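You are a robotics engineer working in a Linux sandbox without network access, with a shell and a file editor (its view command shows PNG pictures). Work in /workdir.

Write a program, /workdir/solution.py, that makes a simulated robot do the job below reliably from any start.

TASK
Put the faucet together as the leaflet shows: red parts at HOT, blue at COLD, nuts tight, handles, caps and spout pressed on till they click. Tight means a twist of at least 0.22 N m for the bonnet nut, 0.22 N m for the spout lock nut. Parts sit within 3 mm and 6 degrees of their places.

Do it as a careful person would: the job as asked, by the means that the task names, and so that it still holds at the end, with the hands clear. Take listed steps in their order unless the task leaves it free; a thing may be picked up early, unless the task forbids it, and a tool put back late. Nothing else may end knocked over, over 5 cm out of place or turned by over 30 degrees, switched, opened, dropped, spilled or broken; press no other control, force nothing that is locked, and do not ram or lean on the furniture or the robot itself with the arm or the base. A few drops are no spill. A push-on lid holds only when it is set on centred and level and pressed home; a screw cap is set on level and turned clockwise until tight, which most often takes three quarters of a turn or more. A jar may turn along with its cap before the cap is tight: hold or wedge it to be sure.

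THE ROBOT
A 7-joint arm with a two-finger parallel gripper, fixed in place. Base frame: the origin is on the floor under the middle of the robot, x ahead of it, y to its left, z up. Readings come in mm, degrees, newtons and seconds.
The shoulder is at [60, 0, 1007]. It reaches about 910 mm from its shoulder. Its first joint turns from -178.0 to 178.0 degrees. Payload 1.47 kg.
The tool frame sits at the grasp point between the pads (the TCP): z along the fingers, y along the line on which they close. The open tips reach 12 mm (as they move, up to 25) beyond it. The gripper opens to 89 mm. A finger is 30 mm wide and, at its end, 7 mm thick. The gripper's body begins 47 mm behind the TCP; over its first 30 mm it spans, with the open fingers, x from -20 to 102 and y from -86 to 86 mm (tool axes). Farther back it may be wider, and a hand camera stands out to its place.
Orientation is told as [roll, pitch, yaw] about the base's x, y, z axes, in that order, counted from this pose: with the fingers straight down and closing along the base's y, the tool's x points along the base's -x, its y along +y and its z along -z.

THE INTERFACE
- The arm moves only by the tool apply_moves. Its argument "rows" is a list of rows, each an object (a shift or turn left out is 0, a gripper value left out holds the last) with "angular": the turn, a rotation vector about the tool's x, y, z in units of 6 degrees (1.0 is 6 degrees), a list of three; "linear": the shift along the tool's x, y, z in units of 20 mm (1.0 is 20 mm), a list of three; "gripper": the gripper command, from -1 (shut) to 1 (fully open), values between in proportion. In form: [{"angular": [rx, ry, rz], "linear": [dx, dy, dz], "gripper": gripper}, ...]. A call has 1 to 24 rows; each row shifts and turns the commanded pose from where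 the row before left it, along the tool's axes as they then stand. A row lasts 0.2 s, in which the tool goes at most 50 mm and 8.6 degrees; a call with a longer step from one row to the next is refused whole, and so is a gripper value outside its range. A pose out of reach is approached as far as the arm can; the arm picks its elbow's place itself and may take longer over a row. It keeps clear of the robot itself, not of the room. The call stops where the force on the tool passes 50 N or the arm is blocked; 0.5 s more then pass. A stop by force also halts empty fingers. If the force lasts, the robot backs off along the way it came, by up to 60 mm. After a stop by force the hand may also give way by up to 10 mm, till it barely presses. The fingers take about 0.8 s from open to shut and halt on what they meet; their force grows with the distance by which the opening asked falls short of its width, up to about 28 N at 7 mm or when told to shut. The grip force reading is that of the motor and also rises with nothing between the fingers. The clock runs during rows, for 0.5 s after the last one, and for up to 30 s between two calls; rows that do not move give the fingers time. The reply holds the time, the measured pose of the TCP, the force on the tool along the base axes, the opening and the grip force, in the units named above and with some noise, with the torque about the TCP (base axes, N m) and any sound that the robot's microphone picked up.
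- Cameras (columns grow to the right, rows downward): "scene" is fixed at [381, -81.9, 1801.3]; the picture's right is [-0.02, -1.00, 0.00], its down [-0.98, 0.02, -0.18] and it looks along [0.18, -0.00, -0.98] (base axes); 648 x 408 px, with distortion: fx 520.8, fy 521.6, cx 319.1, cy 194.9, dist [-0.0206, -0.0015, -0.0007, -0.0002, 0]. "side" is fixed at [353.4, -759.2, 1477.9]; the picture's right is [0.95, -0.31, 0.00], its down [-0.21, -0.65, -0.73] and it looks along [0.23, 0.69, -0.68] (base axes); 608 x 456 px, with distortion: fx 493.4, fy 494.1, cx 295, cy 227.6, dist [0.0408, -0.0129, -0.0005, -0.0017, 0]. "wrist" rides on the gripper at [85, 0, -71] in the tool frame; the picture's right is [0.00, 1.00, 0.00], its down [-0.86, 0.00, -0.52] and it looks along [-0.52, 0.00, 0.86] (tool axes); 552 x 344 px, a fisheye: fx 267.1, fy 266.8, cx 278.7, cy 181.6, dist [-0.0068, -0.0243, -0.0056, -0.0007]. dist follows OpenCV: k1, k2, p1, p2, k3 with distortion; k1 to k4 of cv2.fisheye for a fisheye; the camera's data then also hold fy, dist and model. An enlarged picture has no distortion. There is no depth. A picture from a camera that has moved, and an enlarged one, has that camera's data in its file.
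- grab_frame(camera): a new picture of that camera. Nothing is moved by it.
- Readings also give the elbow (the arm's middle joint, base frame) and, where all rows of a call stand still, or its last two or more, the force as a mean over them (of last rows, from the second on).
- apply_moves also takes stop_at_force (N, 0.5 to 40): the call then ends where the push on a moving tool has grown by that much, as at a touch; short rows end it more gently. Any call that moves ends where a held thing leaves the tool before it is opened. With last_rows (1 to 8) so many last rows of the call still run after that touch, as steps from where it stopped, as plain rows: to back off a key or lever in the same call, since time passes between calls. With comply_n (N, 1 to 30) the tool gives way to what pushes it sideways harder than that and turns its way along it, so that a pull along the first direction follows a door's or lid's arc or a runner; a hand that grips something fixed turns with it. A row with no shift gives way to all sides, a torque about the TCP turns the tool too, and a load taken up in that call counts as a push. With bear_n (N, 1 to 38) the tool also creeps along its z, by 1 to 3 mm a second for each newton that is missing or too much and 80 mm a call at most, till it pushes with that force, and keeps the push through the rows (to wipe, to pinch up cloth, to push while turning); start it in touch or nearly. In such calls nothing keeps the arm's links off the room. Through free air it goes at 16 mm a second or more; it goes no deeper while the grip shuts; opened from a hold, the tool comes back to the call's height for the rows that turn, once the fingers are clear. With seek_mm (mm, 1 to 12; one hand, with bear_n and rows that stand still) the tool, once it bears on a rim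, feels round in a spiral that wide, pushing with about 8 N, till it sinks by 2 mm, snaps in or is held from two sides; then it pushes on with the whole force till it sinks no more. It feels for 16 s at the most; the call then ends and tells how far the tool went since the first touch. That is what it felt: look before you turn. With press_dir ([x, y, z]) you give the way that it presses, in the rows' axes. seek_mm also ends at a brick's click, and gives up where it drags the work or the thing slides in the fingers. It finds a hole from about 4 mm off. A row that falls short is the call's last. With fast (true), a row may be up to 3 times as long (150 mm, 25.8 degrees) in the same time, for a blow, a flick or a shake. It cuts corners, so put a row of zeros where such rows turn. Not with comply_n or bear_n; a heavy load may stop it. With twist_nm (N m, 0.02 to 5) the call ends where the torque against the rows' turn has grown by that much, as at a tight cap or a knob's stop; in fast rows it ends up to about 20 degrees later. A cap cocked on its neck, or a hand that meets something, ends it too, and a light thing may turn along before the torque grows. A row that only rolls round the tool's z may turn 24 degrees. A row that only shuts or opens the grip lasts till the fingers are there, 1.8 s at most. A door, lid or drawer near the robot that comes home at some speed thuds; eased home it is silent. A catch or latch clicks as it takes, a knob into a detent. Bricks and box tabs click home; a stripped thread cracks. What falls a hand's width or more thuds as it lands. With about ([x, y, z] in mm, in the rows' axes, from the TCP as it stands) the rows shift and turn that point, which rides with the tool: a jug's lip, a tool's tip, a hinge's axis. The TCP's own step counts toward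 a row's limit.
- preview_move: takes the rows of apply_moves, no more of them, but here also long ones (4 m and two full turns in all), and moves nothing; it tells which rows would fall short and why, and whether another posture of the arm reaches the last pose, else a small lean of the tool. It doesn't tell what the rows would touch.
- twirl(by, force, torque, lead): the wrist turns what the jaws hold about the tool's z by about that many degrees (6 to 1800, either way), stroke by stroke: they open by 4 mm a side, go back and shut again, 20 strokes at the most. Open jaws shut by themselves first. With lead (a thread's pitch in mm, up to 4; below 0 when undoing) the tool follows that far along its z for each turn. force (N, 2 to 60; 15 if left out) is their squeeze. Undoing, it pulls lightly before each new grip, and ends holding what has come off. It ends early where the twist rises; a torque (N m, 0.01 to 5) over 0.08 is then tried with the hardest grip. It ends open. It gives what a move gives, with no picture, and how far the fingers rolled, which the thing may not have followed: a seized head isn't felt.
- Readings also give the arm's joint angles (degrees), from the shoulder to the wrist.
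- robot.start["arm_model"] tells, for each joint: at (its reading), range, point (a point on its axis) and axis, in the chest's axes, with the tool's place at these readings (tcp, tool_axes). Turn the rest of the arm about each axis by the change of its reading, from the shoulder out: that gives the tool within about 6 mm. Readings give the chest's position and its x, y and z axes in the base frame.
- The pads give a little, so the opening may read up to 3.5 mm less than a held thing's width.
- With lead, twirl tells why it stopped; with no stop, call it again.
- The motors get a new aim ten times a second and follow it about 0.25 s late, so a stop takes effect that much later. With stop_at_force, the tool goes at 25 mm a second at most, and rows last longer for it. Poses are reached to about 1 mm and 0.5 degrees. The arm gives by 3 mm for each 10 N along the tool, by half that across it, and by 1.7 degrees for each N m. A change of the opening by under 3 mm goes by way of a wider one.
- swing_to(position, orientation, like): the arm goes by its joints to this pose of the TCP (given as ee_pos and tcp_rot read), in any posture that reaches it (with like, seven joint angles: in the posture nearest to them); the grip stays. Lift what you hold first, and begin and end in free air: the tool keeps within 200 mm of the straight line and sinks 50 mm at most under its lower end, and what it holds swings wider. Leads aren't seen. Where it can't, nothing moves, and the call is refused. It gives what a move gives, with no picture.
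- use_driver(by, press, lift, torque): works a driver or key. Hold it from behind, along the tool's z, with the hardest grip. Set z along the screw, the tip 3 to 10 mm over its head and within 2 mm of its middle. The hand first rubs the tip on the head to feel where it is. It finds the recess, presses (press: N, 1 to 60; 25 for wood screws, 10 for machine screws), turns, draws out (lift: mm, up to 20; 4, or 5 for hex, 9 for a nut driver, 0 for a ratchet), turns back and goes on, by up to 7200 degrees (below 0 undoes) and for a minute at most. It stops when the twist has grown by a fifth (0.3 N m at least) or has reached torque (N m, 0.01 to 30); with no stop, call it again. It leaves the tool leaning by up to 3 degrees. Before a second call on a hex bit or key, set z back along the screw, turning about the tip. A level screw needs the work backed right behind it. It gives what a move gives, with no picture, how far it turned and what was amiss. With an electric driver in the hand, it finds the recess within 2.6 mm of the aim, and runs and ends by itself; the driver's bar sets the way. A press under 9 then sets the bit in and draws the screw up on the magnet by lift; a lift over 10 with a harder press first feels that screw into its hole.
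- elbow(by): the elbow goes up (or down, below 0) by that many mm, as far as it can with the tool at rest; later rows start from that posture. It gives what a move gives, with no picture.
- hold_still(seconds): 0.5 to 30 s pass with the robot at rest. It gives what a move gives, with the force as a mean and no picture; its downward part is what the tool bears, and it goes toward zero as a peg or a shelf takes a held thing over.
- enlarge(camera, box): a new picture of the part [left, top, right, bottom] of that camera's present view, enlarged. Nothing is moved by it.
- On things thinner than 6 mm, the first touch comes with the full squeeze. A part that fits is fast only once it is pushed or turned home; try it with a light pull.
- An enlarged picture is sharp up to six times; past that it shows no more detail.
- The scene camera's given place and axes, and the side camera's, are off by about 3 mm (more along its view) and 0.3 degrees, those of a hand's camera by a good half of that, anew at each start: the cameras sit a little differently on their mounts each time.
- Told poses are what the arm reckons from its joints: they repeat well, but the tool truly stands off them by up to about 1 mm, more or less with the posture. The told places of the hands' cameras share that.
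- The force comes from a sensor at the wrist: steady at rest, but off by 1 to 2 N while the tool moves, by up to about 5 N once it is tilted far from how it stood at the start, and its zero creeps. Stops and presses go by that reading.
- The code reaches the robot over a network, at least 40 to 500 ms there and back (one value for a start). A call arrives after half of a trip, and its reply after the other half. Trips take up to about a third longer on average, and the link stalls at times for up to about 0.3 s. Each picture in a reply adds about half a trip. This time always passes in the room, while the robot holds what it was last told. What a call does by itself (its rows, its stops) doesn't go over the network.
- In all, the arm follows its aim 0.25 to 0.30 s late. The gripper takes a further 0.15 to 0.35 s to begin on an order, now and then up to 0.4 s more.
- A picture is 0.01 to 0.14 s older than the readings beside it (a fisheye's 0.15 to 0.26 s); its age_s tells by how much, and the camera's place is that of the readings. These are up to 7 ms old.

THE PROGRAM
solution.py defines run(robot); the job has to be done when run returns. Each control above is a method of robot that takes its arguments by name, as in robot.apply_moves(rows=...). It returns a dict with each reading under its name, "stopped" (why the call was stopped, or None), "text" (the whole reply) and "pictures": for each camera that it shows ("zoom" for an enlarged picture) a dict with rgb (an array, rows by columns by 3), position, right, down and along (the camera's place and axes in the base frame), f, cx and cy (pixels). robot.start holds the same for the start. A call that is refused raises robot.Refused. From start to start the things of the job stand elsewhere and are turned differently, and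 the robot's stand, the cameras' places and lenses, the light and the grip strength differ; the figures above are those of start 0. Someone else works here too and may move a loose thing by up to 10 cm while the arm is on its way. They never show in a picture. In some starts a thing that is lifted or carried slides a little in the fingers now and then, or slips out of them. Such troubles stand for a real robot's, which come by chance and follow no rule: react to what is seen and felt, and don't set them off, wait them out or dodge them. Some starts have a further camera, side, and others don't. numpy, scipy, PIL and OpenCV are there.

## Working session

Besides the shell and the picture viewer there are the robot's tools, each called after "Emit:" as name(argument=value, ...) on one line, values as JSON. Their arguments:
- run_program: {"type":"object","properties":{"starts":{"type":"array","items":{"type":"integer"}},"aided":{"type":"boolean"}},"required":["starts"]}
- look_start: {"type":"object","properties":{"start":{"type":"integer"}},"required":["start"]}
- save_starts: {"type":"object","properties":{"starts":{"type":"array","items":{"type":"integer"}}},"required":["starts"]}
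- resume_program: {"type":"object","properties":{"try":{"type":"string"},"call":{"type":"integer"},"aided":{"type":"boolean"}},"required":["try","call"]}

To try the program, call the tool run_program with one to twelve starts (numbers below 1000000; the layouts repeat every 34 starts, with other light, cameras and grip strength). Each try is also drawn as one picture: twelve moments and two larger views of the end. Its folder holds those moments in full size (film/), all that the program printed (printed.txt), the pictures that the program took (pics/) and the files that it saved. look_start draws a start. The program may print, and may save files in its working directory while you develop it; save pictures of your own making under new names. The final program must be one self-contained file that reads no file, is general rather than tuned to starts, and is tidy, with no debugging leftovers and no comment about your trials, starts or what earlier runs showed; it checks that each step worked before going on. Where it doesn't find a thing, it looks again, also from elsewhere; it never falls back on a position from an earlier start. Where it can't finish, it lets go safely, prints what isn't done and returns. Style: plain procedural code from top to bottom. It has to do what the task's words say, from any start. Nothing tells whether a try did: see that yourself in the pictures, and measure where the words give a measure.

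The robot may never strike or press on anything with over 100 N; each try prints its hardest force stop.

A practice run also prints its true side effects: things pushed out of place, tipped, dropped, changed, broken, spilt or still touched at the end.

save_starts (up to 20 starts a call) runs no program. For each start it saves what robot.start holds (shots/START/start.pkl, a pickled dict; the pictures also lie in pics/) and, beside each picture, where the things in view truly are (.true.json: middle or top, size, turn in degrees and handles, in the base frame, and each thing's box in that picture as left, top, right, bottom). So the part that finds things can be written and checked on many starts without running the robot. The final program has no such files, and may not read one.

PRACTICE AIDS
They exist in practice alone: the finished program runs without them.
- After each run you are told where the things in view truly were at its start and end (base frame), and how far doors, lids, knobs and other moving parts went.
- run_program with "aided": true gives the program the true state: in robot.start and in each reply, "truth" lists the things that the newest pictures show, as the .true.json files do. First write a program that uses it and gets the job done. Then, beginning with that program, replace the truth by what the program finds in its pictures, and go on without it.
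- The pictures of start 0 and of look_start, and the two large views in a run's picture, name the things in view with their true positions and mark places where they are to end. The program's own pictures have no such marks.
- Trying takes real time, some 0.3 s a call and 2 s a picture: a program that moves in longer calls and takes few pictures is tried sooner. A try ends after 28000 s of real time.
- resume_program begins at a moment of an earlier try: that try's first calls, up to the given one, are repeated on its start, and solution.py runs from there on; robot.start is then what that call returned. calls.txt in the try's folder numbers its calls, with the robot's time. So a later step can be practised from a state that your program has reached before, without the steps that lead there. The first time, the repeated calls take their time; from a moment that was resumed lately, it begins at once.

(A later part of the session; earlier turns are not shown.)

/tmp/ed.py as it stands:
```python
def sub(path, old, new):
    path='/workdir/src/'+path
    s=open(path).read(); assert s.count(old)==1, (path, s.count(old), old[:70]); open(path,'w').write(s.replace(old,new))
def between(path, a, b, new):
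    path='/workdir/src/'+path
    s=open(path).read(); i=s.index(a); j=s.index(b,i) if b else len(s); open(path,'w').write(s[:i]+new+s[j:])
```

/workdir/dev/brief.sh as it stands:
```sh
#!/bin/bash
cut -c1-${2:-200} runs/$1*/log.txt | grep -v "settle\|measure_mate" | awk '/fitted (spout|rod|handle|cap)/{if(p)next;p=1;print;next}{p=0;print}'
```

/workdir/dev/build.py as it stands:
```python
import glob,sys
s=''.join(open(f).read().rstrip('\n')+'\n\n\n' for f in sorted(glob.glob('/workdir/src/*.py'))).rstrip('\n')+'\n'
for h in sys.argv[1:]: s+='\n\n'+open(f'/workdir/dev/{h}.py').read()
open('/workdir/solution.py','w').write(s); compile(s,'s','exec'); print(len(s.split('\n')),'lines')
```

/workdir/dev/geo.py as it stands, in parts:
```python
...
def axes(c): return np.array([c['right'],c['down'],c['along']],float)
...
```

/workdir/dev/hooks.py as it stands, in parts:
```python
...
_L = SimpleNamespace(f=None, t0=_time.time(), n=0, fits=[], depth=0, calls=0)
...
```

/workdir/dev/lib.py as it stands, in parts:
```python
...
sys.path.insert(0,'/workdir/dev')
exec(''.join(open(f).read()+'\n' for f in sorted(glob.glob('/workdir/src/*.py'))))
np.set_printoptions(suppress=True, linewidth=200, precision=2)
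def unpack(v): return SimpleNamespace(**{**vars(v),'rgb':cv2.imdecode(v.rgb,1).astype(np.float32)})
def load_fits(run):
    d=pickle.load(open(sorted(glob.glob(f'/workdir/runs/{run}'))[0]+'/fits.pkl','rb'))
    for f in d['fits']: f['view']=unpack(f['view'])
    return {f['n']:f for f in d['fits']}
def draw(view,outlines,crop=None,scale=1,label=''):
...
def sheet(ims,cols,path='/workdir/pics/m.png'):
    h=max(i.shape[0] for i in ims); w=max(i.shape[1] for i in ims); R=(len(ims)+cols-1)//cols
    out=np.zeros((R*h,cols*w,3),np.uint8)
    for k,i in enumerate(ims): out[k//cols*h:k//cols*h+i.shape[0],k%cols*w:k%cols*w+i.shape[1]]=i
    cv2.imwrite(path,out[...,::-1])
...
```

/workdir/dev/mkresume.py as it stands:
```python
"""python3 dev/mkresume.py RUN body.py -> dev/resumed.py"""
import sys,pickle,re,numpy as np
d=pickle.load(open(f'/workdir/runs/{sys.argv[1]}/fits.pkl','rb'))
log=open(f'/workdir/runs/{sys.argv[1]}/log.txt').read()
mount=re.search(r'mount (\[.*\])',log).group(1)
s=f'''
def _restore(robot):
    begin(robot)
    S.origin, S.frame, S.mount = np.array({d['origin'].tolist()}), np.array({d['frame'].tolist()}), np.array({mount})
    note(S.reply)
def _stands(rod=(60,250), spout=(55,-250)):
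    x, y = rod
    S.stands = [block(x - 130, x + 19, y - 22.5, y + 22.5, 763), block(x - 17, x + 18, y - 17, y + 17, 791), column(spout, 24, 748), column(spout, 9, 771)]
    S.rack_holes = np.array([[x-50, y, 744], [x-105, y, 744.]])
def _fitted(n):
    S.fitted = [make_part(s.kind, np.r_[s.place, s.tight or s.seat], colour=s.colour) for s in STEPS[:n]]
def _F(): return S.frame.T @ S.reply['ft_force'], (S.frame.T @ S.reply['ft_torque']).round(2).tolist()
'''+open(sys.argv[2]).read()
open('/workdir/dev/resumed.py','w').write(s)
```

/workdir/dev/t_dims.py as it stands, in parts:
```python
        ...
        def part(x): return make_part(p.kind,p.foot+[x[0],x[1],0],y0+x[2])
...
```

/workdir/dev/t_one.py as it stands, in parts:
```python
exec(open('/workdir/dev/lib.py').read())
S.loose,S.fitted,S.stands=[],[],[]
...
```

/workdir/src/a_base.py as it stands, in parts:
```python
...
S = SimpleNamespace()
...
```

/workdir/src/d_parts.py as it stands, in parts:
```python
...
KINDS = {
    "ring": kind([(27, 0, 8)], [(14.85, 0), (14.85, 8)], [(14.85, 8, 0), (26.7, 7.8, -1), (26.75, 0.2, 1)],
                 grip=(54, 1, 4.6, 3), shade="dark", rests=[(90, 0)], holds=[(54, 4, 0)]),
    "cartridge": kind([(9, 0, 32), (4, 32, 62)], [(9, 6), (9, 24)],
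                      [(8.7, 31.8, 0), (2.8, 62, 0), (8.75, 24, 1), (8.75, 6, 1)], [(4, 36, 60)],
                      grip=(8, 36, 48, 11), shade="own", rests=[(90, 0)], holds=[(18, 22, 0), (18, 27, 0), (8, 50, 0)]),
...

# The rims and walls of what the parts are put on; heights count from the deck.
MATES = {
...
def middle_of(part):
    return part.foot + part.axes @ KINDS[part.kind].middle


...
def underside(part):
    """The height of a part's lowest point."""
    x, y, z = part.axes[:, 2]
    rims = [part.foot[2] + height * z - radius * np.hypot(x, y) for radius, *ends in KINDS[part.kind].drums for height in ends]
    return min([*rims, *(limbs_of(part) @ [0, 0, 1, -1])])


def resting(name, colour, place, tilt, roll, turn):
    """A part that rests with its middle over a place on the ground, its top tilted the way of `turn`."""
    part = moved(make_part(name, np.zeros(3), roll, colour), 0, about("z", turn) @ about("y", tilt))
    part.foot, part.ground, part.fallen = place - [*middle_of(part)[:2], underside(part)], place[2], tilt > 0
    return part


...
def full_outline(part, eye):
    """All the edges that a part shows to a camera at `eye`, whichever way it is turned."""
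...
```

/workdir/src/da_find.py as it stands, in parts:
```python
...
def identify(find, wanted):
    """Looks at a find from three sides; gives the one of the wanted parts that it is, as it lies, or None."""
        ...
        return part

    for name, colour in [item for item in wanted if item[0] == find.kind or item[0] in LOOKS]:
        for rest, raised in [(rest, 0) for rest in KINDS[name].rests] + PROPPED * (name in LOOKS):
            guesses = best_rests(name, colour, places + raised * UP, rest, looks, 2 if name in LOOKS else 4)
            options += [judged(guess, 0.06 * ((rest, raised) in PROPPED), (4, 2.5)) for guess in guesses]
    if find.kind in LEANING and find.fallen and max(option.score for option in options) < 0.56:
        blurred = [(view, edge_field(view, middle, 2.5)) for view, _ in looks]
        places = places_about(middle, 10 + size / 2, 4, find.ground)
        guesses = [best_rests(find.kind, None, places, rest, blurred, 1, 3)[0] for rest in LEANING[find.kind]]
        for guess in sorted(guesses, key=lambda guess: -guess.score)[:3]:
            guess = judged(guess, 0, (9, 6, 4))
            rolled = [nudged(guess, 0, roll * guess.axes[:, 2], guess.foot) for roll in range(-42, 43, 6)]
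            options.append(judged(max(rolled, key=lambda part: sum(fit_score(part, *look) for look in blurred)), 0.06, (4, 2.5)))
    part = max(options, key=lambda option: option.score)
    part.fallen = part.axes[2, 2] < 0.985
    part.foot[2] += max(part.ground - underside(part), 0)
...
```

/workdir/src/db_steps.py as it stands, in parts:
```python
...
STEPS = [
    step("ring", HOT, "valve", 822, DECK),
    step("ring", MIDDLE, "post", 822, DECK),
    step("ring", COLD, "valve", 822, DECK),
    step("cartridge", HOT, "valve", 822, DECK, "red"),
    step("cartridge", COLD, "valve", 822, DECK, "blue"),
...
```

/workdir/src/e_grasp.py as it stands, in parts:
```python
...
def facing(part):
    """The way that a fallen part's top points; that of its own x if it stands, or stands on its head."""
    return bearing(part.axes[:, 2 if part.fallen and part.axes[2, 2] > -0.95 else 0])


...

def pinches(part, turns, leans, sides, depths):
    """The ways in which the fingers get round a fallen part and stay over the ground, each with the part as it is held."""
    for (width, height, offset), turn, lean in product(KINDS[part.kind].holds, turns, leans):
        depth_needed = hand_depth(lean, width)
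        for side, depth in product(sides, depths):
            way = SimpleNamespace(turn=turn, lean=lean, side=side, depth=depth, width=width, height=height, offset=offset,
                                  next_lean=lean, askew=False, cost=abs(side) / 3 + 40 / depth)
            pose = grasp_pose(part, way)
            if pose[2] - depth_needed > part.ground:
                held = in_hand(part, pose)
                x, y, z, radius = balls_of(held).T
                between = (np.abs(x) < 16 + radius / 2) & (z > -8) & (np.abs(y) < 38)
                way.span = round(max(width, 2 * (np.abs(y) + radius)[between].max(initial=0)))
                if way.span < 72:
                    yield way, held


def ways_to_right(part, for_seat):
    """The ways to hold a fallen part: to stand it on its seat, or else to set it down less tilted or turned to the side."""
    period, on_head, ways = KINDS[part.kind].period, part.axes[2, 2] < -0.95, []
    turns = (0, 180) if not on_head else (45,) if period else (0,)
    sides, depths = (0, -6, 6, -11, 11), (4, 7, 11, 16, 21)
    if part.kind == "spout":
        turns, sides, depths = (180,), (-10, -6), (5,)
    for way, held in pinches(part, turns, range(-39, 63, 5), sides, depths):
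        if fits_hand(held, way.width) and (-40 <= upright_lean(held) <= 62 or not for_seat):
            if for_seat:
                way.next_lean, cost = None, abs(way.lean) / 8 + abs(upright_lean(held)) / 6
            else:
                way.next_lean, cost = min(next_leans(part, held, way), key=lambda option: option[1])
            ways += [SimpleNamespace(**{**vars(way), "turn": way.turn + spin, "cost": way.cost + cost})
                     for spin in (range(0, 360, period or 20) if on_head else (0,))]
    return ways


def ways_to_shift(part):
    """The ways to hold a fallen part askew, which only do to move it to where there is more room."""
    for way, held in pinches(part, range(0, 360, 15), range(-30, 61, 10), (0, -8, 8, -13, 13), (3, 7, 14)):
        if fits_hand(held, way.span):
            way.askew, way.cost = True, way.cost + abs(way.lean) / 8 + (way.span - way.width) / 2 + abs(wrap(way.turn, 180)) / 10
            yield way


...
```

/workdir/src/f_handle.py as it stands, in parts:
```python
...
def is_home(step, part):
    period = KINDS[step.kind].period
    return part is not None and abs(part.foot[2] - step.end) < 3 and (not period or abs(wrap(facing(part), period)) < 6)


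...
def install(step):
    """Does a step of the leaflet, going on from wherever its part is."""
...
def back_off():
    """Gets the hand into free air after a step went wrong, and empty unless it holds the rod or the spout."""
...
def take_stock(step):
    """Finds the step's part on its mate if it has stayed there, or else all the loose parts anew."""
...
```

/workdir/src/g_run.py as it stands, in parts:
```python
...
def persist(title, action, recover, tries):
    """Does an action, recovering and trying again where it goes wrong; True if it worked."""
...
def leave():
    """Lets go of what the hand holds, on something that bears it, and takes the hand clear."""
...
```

View /workdir/pics/m.png

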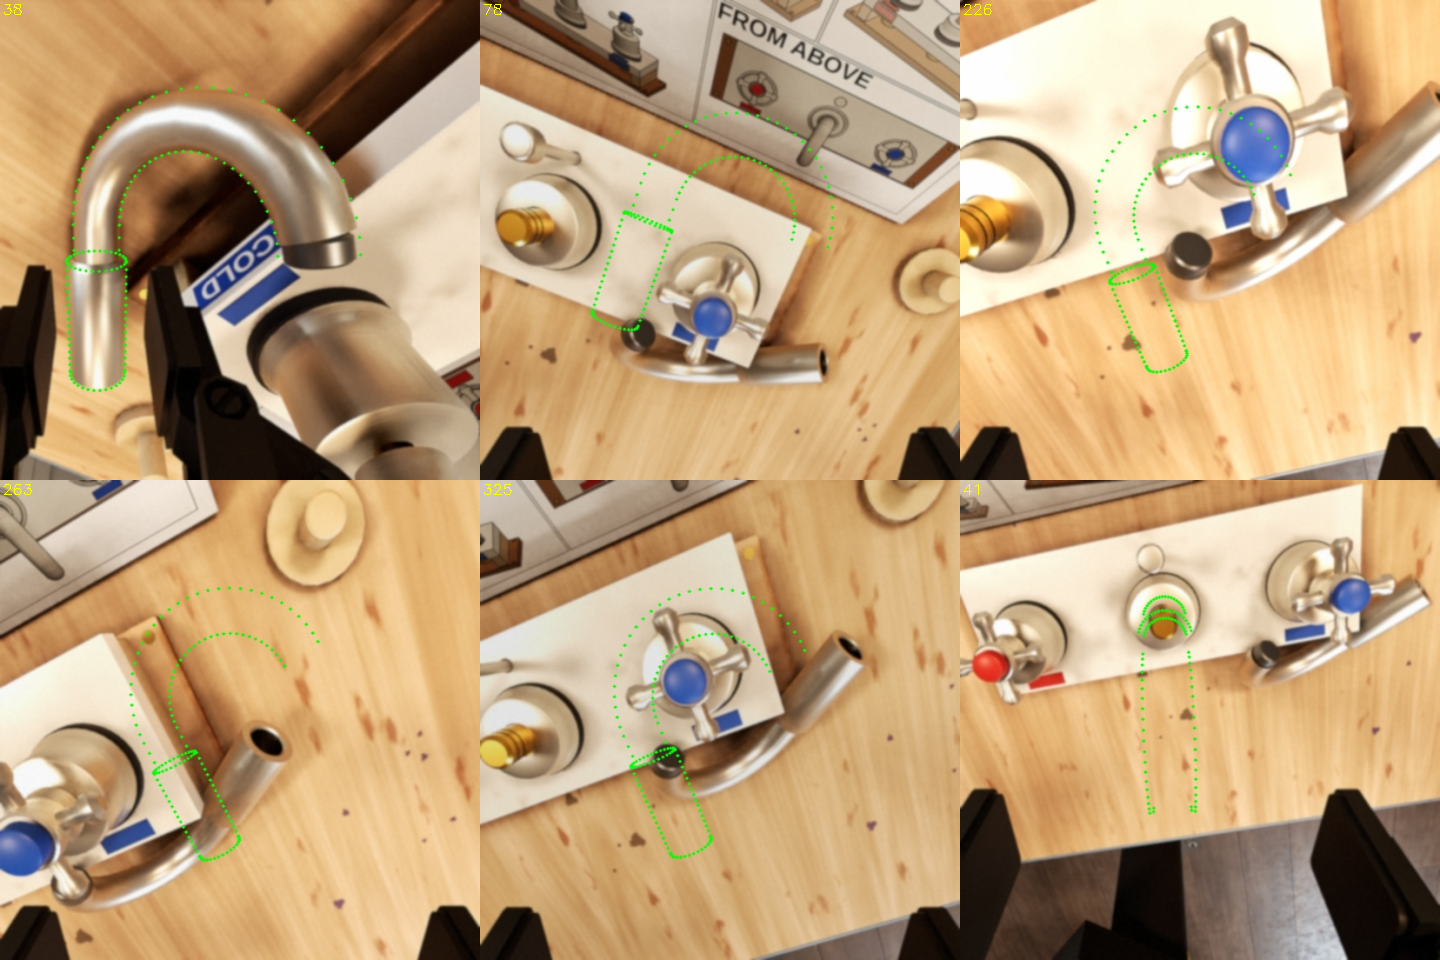

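```bash
cd /workdir; sed -i 's/places = places_about(middle, 10 + size \/ 2, 4, find.ground)/places = places_about(middle, size, 4, find.ground)/' src/da_find.py; cat > /tmp/t.py <<'E'
exec(open('/workdir/dev/lib.py').read().replace("+'\\n' for f in","+'\\n' for f in").replace("open(f).read()","open(f).read().replace('part.score > 0.47 else','part.score > -9 else')"))
import time
S.loose,S.fitted,S.stands=[],[],[]
def desc(p): return p and f"{p.kind} mid {middle_of(p)} tilt {np.degrees(np.arccos(np.clip(p.axes[2,2],-1,1))):.0f} facing {facing(p):.0f} ax {p.axes[2]} under {underside(p):.1f} score {p.score:.2f}"
F=load_fits('059_start107'); ims=[]
for n in map(int,sys.argv[1:]):
    f=F[n]; vs=[unpack(v) for v in f['views']]; it=iter(vs)
    look_at=lambda *a,**k:None; zoom=lambda *a:next(it); around=lambda *a:None; solids=lambda *a,**k:f['screens']
    t=time.time(); p=identify(f['part'],f['wanted']); print(n,middle_of(f['part']),desc(p),'%.0fs'%(time.time()-t),flush=True)
    ims+=[draw(v,[full_outline(p,v.eye)],scale=330/v.rgb.shape[1],label=f'{n}') for v in vs]
sheet(ims,6)
E
python3 /tmp/t.py 226 263 325 78
```

```text
226 [-59.46 -69.84 753.97] spout mid [ -38.34 -122.78  804.01] tilt 146 facing -125 ax [-0.31 -0.47 -0.83] under 740.0 score 0.35 61s
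263 [ -17.41 -177.13  753.97] spout mid [ -41.3  -116.01  795.31] tilt 117 facing 127 ax [-0.69  0.56 -0.46] under 740.0 score 0.63 61s
325 [ -36.24 -105.36  811.97] spout mid [ -9.65 -82.77 811.77] tilt 91 facing -83 ax [ 0.01 -1.   -0.02] under 798.3 score 0.34 61s
78 [ 23.31 -96.96 811.97] spout mid [ -5.88 -75.63 813.98] tilt 93 facing -87 ax [-0.05 -1.   -0.06] under 798.0 score 0.30 59s
```

View /workdir/pics/m.png

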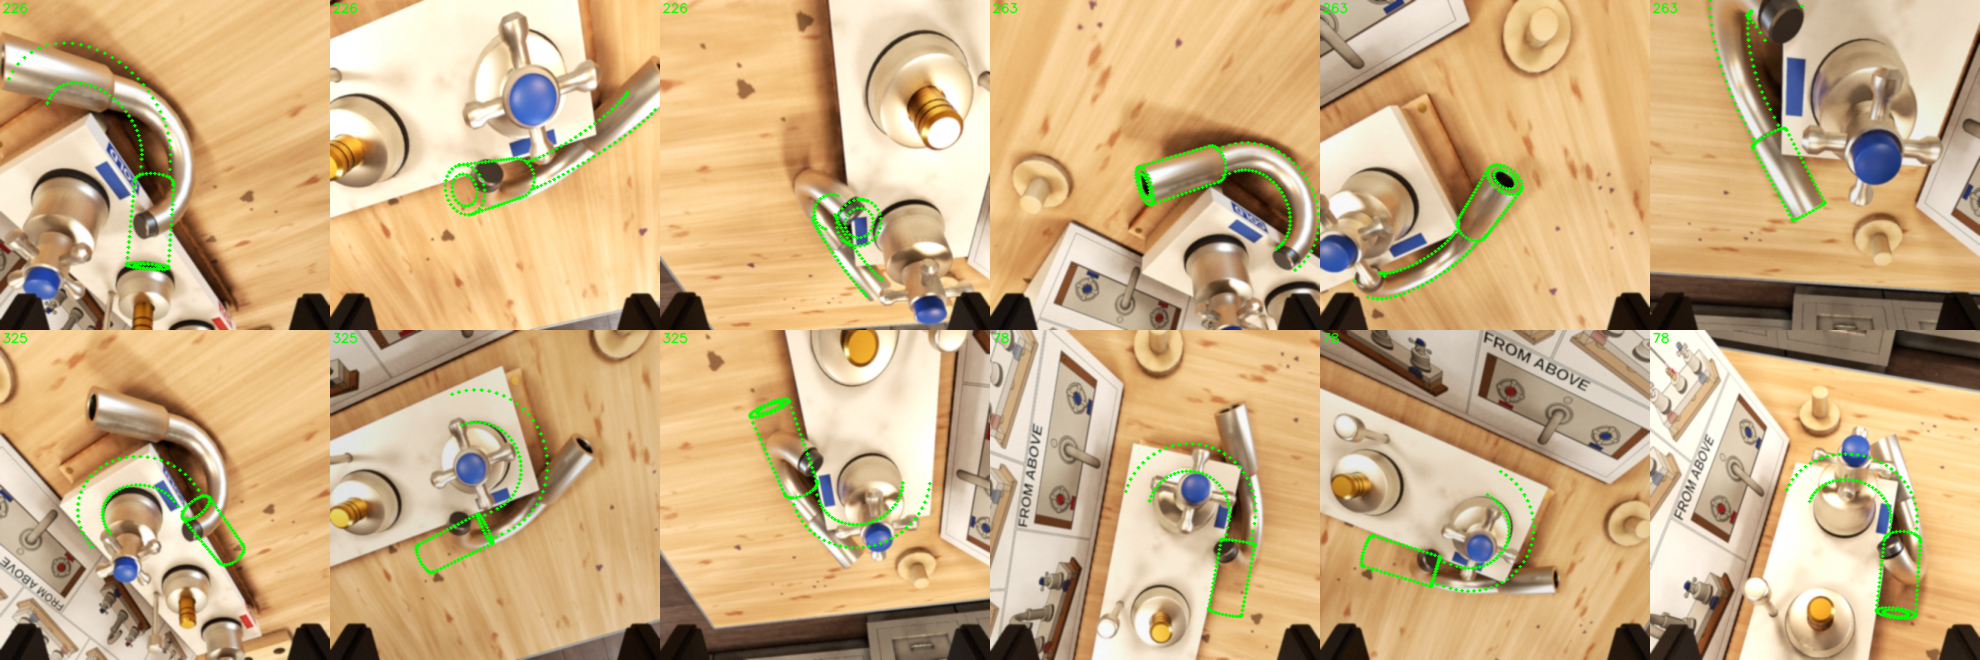

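```bash
cd /workdir; cat > /tmp/e4.py <<'E'
exec(open('/tmp/ed.py').read())
sub('d_parts.py','''# The rims and walls of what''','''# Further holds on the long parts, which only do to move them into the open.
SPARE_HOLDS = {"rod": [(6, 45, 0), (6, 80, 0)], "spout": [(28, 44, 0), (28, 24, 0)]}

# The rims and walls of what''')
sub('e_grasp.py','''def pinches(part, turns, leans, sides, depths):''','''def pinches(part, holds, turns, leans, sides, depths):''')
sub('e_grasp.py','''product(KINDS[part.kind].holds, turns, leans)''','''product(holds, turns, leans)''')
sub('e_grasp.py','''pinches(part, turns, range(-39, 63, 5), sides, depths)''','''pinches(part, KINDS[part.kind].holds, turns, range(-39, 63, 5), sides, depths)''')
sub('e_grasp.py','''    for way, held in pinches(part, range(0, 360, 15), range(-30, 61, 10), (0, -8, 8, -13, 13), (3, 7, 14)):''','''    holds = KINDS[part.kind].holds + SPARE_HOLDS.get(part.kind, [])
    for way, held in pinches(part, holds, range(0, 360, 15), range(-30, 61, 10), (0, -8, 8, -13, 13), (3, 7, 14)):''')
E
python3 /tmp/e4.py
cat > /tmp/body.py <<'E'
def run(robot):
    _restore(robot); _stands(); _fitted(16); S.off_centre=[-1.0]
    S.homes={'rod':np.array([60,250,744.]),'spout':np.array([54.5,-250,748.])}
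    p=resting('spout',None,np.array([-17.4,-177,740.]),92,90,0)
    S.loose=[identify(p,[('spout',None)])]
    step=STEPS[16]
    print(persist(step.title, lambda: install(step), lambda: (back_off(), take_stock(step)), 2))
    leave()
    _pickle.dump(dict(fits=_L.fits, origin=S.origin, frame=S.frame), open('fits.pkl', 'wb'))
E
python3 dev/mkresume.py 057_start107 /tmp/body.py; python3 dev/build.py hooks resumed; awk '$2>1225 && $2<1262' runs/059_start107/calls.txt | awk '{printf "%s:%s:%s ", $1,$2,$4}'
```

```text
1987 lines
420:1225.7:apply_moves 421:1229.5:apply_moves 422:1231.5:hold_still 423:1233.2:apply_moves 424:1234.7:apply_moves 425:1235.2:preview_move 426:1239.6:apply_moves 427:1240.1:enlarge 428:1241.1:preview_move 429:1246.3:apply_moves 430:1246.7:enlarge 431:1247.7:preview_move 432:1251.2:apply_moves 433:1251.6:enlarge 434:1252.6:preview_move 435:1255.4:apply_moves 436:1255.9:enlarge 437:1256.6:preview_move 438:1259.2:apply_moves 439:1259.6:enlarge 440:1260.4:preview_move 
```

Emit:
resume_program(try="059_start107", call=436)

```text
start 107: the program ran to its end; ended at 1528 s after 99 calls; force stops 0; side effects: none; picture: runs/060_start107/film.png
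truly, at the start (base frame, mm): base ring middle [342.0, 509.0, 744.0], turned -179.0 degrees; base ring middle [442.0, 315.0, 744.0], turned 32.0 degrees; base ring middle [677.0, 80.0, 744.0], turned -40.0 degrees; red cartridge middle [521.0, 557.0, 771.0], turned -154.0 degrees; tall trim bell middle [300.0, 422.0, 757.0], turned -48.0 degrees; blue cartridge middle [339.0, 375.0, 771.0], turned 42.0 degrees; tall trim bell middle [709.0, 169.0, 757.0], turned 149.0 degrees; low spout collar middle [603.0, 263.0, 751.0], turned -9.0 degrees; lift rod middle [491.0, 605.0, 805.0], turned -45.0 degrees; bonnet nut middle [346.0, 317.0, 751.0], turned 143.0 degrees; cross handle middle [456.0, 461.0, 753.0], turned 161.0 degrees; red index cap middle [527.0, 394.0, 747.0], turned -30.0 degrees; bonnet nut middle [534.0, 162.0, 751.0], turned 133.0 degrees; cross handle middle [605.0, 126.0, 753.0], turned 18.0 degrees; blue index cap middle [480.0, 267.0, 747.0], turned 142.0 degrees; spout lock nut middle [544.0, 318.0, 746.0], turned 80.0 degrees
truly, at the end (base frame, mm): base ring middle [625.0, 386.0, 802.0], turned 154.0 degrees; base ring middle [554.0, 457.0, 802.0], turned 36.0 degrees; base ring middle [698.0, 314.0, 802.0], turned 99.0 degrees; tall trim bell middle [553.0, 456.0, 823.0], turned -65.0 degrees; tall trim bell middle [697.0, 315.0, 823.0], turned 161.0 degrees; low spout collar middle [625.0, 386.0, 817.0], turned 0.0 degrees; lift rod middle [653.0, 412.0, 813.0], turned -64.0 degrees; cross handle middle [554.0, 457.0, 859.0], turned 135.0 degrees; red index cap middle [554.0, 457.0, 874.0], turned -28.0 degrees; cross handle middle [698.0, 314.0, 859.0], turned -135.0 degrees; blue index cap middle [698.0, 314.0, 874.0], turned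 136.0 degrees; faucet spout middle [596.0, 355.0, 896.0], turned -45.0 degrees; faucet leaflet middle [752.0, 512.0, 873.0], turned -45.0 degrees
spout on the middle post: the spout is not seen in its place
True
```

```bash
cd /workdir; dev/brief.sh 060_start107 200 | head -60
```

```text
  1283   identify 1  spout mid [ -17.4 -177.   754. ] tilt 92 facing 0 under 740.0 score 0.60 ->  spout mid [ -41.3 -116.2  794. ] tilt 113 facing 125 under 740.0 score 0.61 71s
  1283  == STEP spout on the middle post real 106 calls 8
  1283   pick spout [ -23.8 -189.8  785.5] pose [ -37.2 -172.   787.3  -70.5    0. ] side 0 slack 15  spout mid [ -41.3 -116.2  794. ] tilt 113 facing 125 under 740.0 score 0.61 depth 14 hold (28, 24,
  1323     fit 2 look_closely spout at [ -23.4 -190.6  785.5] d [-0.6  0.3  0. ] rot [-0.   0.  -0.1] share 0.79 n 163
  1332   picked open 27.6 grip 23.4 held [21.9 -1.   2.1] j [17.2, 61.6, 5.0, 52.3, -5.6, 67.2, 47.3]
  1351   set down  spout mid [-143.3 -218.3  797.1] tilt 113 facing -143 under 743.1 score 0.61 pose [ -92.1 -207.3  853.4   22.1   -0.3] j [1.5, 49.5, 22.9, 65.8, -18.7, 68.4, -43.1]
  1370   identify 3  spout mid [-143.3 -218.3  797.1] tilt 113 facing -143 under 743.1 score 0.61 ->  spout mid [-125.8 -165.2  754. ] tilt 93 facing -168 under 740.0 score 0.64 68s
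  1370   pick spout [ -56.2 -195.7  758.2] pose [-138.3 -214.8  773.9   12.4   56. ] side -10 slack 14  spout mid [-125.8 -165.2  754. ] tilt 93 facing -168 under 740.0 score 0.64 depth 5 hold (21, 73
  1406     fit 4 look_closely spout at [ -57.1 -196.3  758.2] d [ 0.1 -0.6  0. ] rot [-0.  -0.  -0.3] share 0.77 n 116
  1413   picked open 21.3 grip 23.4 held [34.  -1.  78.3] j [-46.6, 62.7, 59.7, 111.9, 36.9, 4.9, -111.6]
  1425     fit 5 fitted spout at [ -0.9   2.1 872.6] d [ 2.2  0.2 -0.9] rot [ 0.3  1.6 -0.4] share 0.79 n 72
  1434    lower 4 gap 0.9 F [-0.3  0.3 -3.1] xy [ 0.7 -0.8] 
  1443     fit 11 seen_on_mate spout at [  0.1  -0.6 833.3] d [ 0.1 -0.6 -0.7] rot [ 0.   0.  -0.4] share 0.70 n 104
  1443   pick spout [  0.1  -0.6 833.3] pose [-12.8 -10.9 951.4  35.6  24. ] side 0 slack 14
  1447     fit 12 look_closely spout at [  0.   -1.4 833.3] d [-0.1  0.1  0. ] rot [ 0.   0.  -0.3] share 0.72 n 104
  1455   picked open 20.7 grip 24.0 held [-32.3  -0.9 114.4] j [8.9, 32.7, 25.2, 84.1, 6.6, 50.7, -55.2]
  1460    ease left 0.4 push [-0.8 -0.4 -2.6]
  1466     ~ ['heard: snap'] F [ 5.3  0.8 -2.3] open 20.7 pose [-14.3  -0.9 950.    0.3  24. ]
  1466    lower 4 gap 4.3 F [ 5.3  0.8 -2.3] xy [ 2.8 -0.9] click
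  1475     fit 13 seen_on_mate spout at [  0.4   0.2 824.5] d [ 0.4  0.2 -3.5] rot [0. 0. 0.] share 0.90 n 106
  1475  !! install Trouble the spout is not seen in its place | pose [ -19.9  -25.9 1012.4   48.9    5.9] open 88.7
  1482     fit 14 seen_on_mate spout at [  0.4   0.2 824.6] d [ 0.4  0.2 -3.4] rot [0.  0.  0.1] share 0.86 n 106
  1482  == STEP spout on the middle post real 261 calls 55
  1482   pick spout [  0.4   0.2 824.6] pose [-16.   -0.7 942.7   0.1  24. ] side 0 slack 14
  1487     fit 15 look_closely spout at [  0.5   0.2 824.6] d [0. 0. 0.] rot [ 0.  0. -1.] share 0.94 n 104
  1494   picked open 20.7 grip 23.6 held [-33.6  -0.9 114.9] j [21.3, 25.0, 13.5, 97.2, -1.3, 34.8, -10.8]
  1498     ~ ['heard: pop'] F [-0.8 -0.6 -2.8] open 20.7 pose [-15.3  -0.5 953.   -0.9  24.1]
  1503    ease left 0.3 push [-0.1 -0.1 -2.5]
  1510    lower 4 gap -2.4 F [-0.5 -0.2 -2.2] xy [0.4 0.1] 
  1514     ~ ['heard: snap'] F [-0.3 -0.7 -0.4] open 20.7 pose [-16.   -0.9 942.9  -0.1  24.3]
  1514    lower 11 gap -3.6 F [-0.3 -0.7 -0.4] xy [0.7 0.1] click
  1515    lower 3 gap -3.6 F [ 0.4 -0.7 -1.8] xy [-0.2  0.1] click
  1523     fit 16 seen_on_mate spout at [  0.3   0.1 825.5] d [ 0.3  0.1 -2.5] rot [0.  0.  0.6] share 0.86 n 106
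```

```bash
cd /workdir; python3 - <<'E'
import re,glob,collections,numpy as np
D=collections.defaultdict(list)
for f in glob.glob('runs/0[345]*/log.txt'):
    L=open(f).read().split('\n')
    for a,b in zip(L,L[1:]):
        m=re.search(r'seen_on_mate (.+?) at \[ *(\S+) +(\S+) +(\S+) *\].*share (\S+)',a)
        if m and '!!' not in b and 'fit' not in b and 'finds' not in b and float(m[5])>0.6 and 'pick' not in b: D[m[1]].append(float(m[4]))
        if m and 'not seen in its place' in b: print(f,a[:130])
for k,v in D.items(): print(k,len(v),np.percentile(v,[0,5,50,95,100]).round(1))
E
```

```text
runs/033_start46/log.txt    991     fit 82 seen_on_mate rod at [ 38.3  -0.2 794.9] d [ 0.3 -0.2  0.9] rot [0. 0. 0.] share 0.55 n 60
ring 139 [796.6 796.9 797.6 798.1 798.5]
cartridge 92 [796.6 797.5 798.5 799.8 800.6]
bonnet nut 92 [811.  811.5 812.1 812.7 812.8]
lock nut 46 [804.8 805.2 805.6 806.1 806.2]
bell 91 [804.1 805.  805.7 806.5 807.1]
collar 45 [804.7 804.8 805.7 806.  806.6]
handle 89 [844.8 845.5 846.2 847.1 847.4]
cap 81 [863.7 865.5 866.8 867.4 867.6]
rod 38 [751.  751.7 752.7 794.2 796.1]
spout 4 [826.8 826.9 827.7 828.1 828.1]
```

```bash
cd /workdir; python3 - <<'E'
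exec(open('/tmp/ed.py').read())
sub('f_handle.py','abs(part.foot[2] - step.end) < 3 and','-6 < part.foot[2] - step.end < 3 and')
E
python3 dev/build.py hooks
```

```text
1964 lines
```

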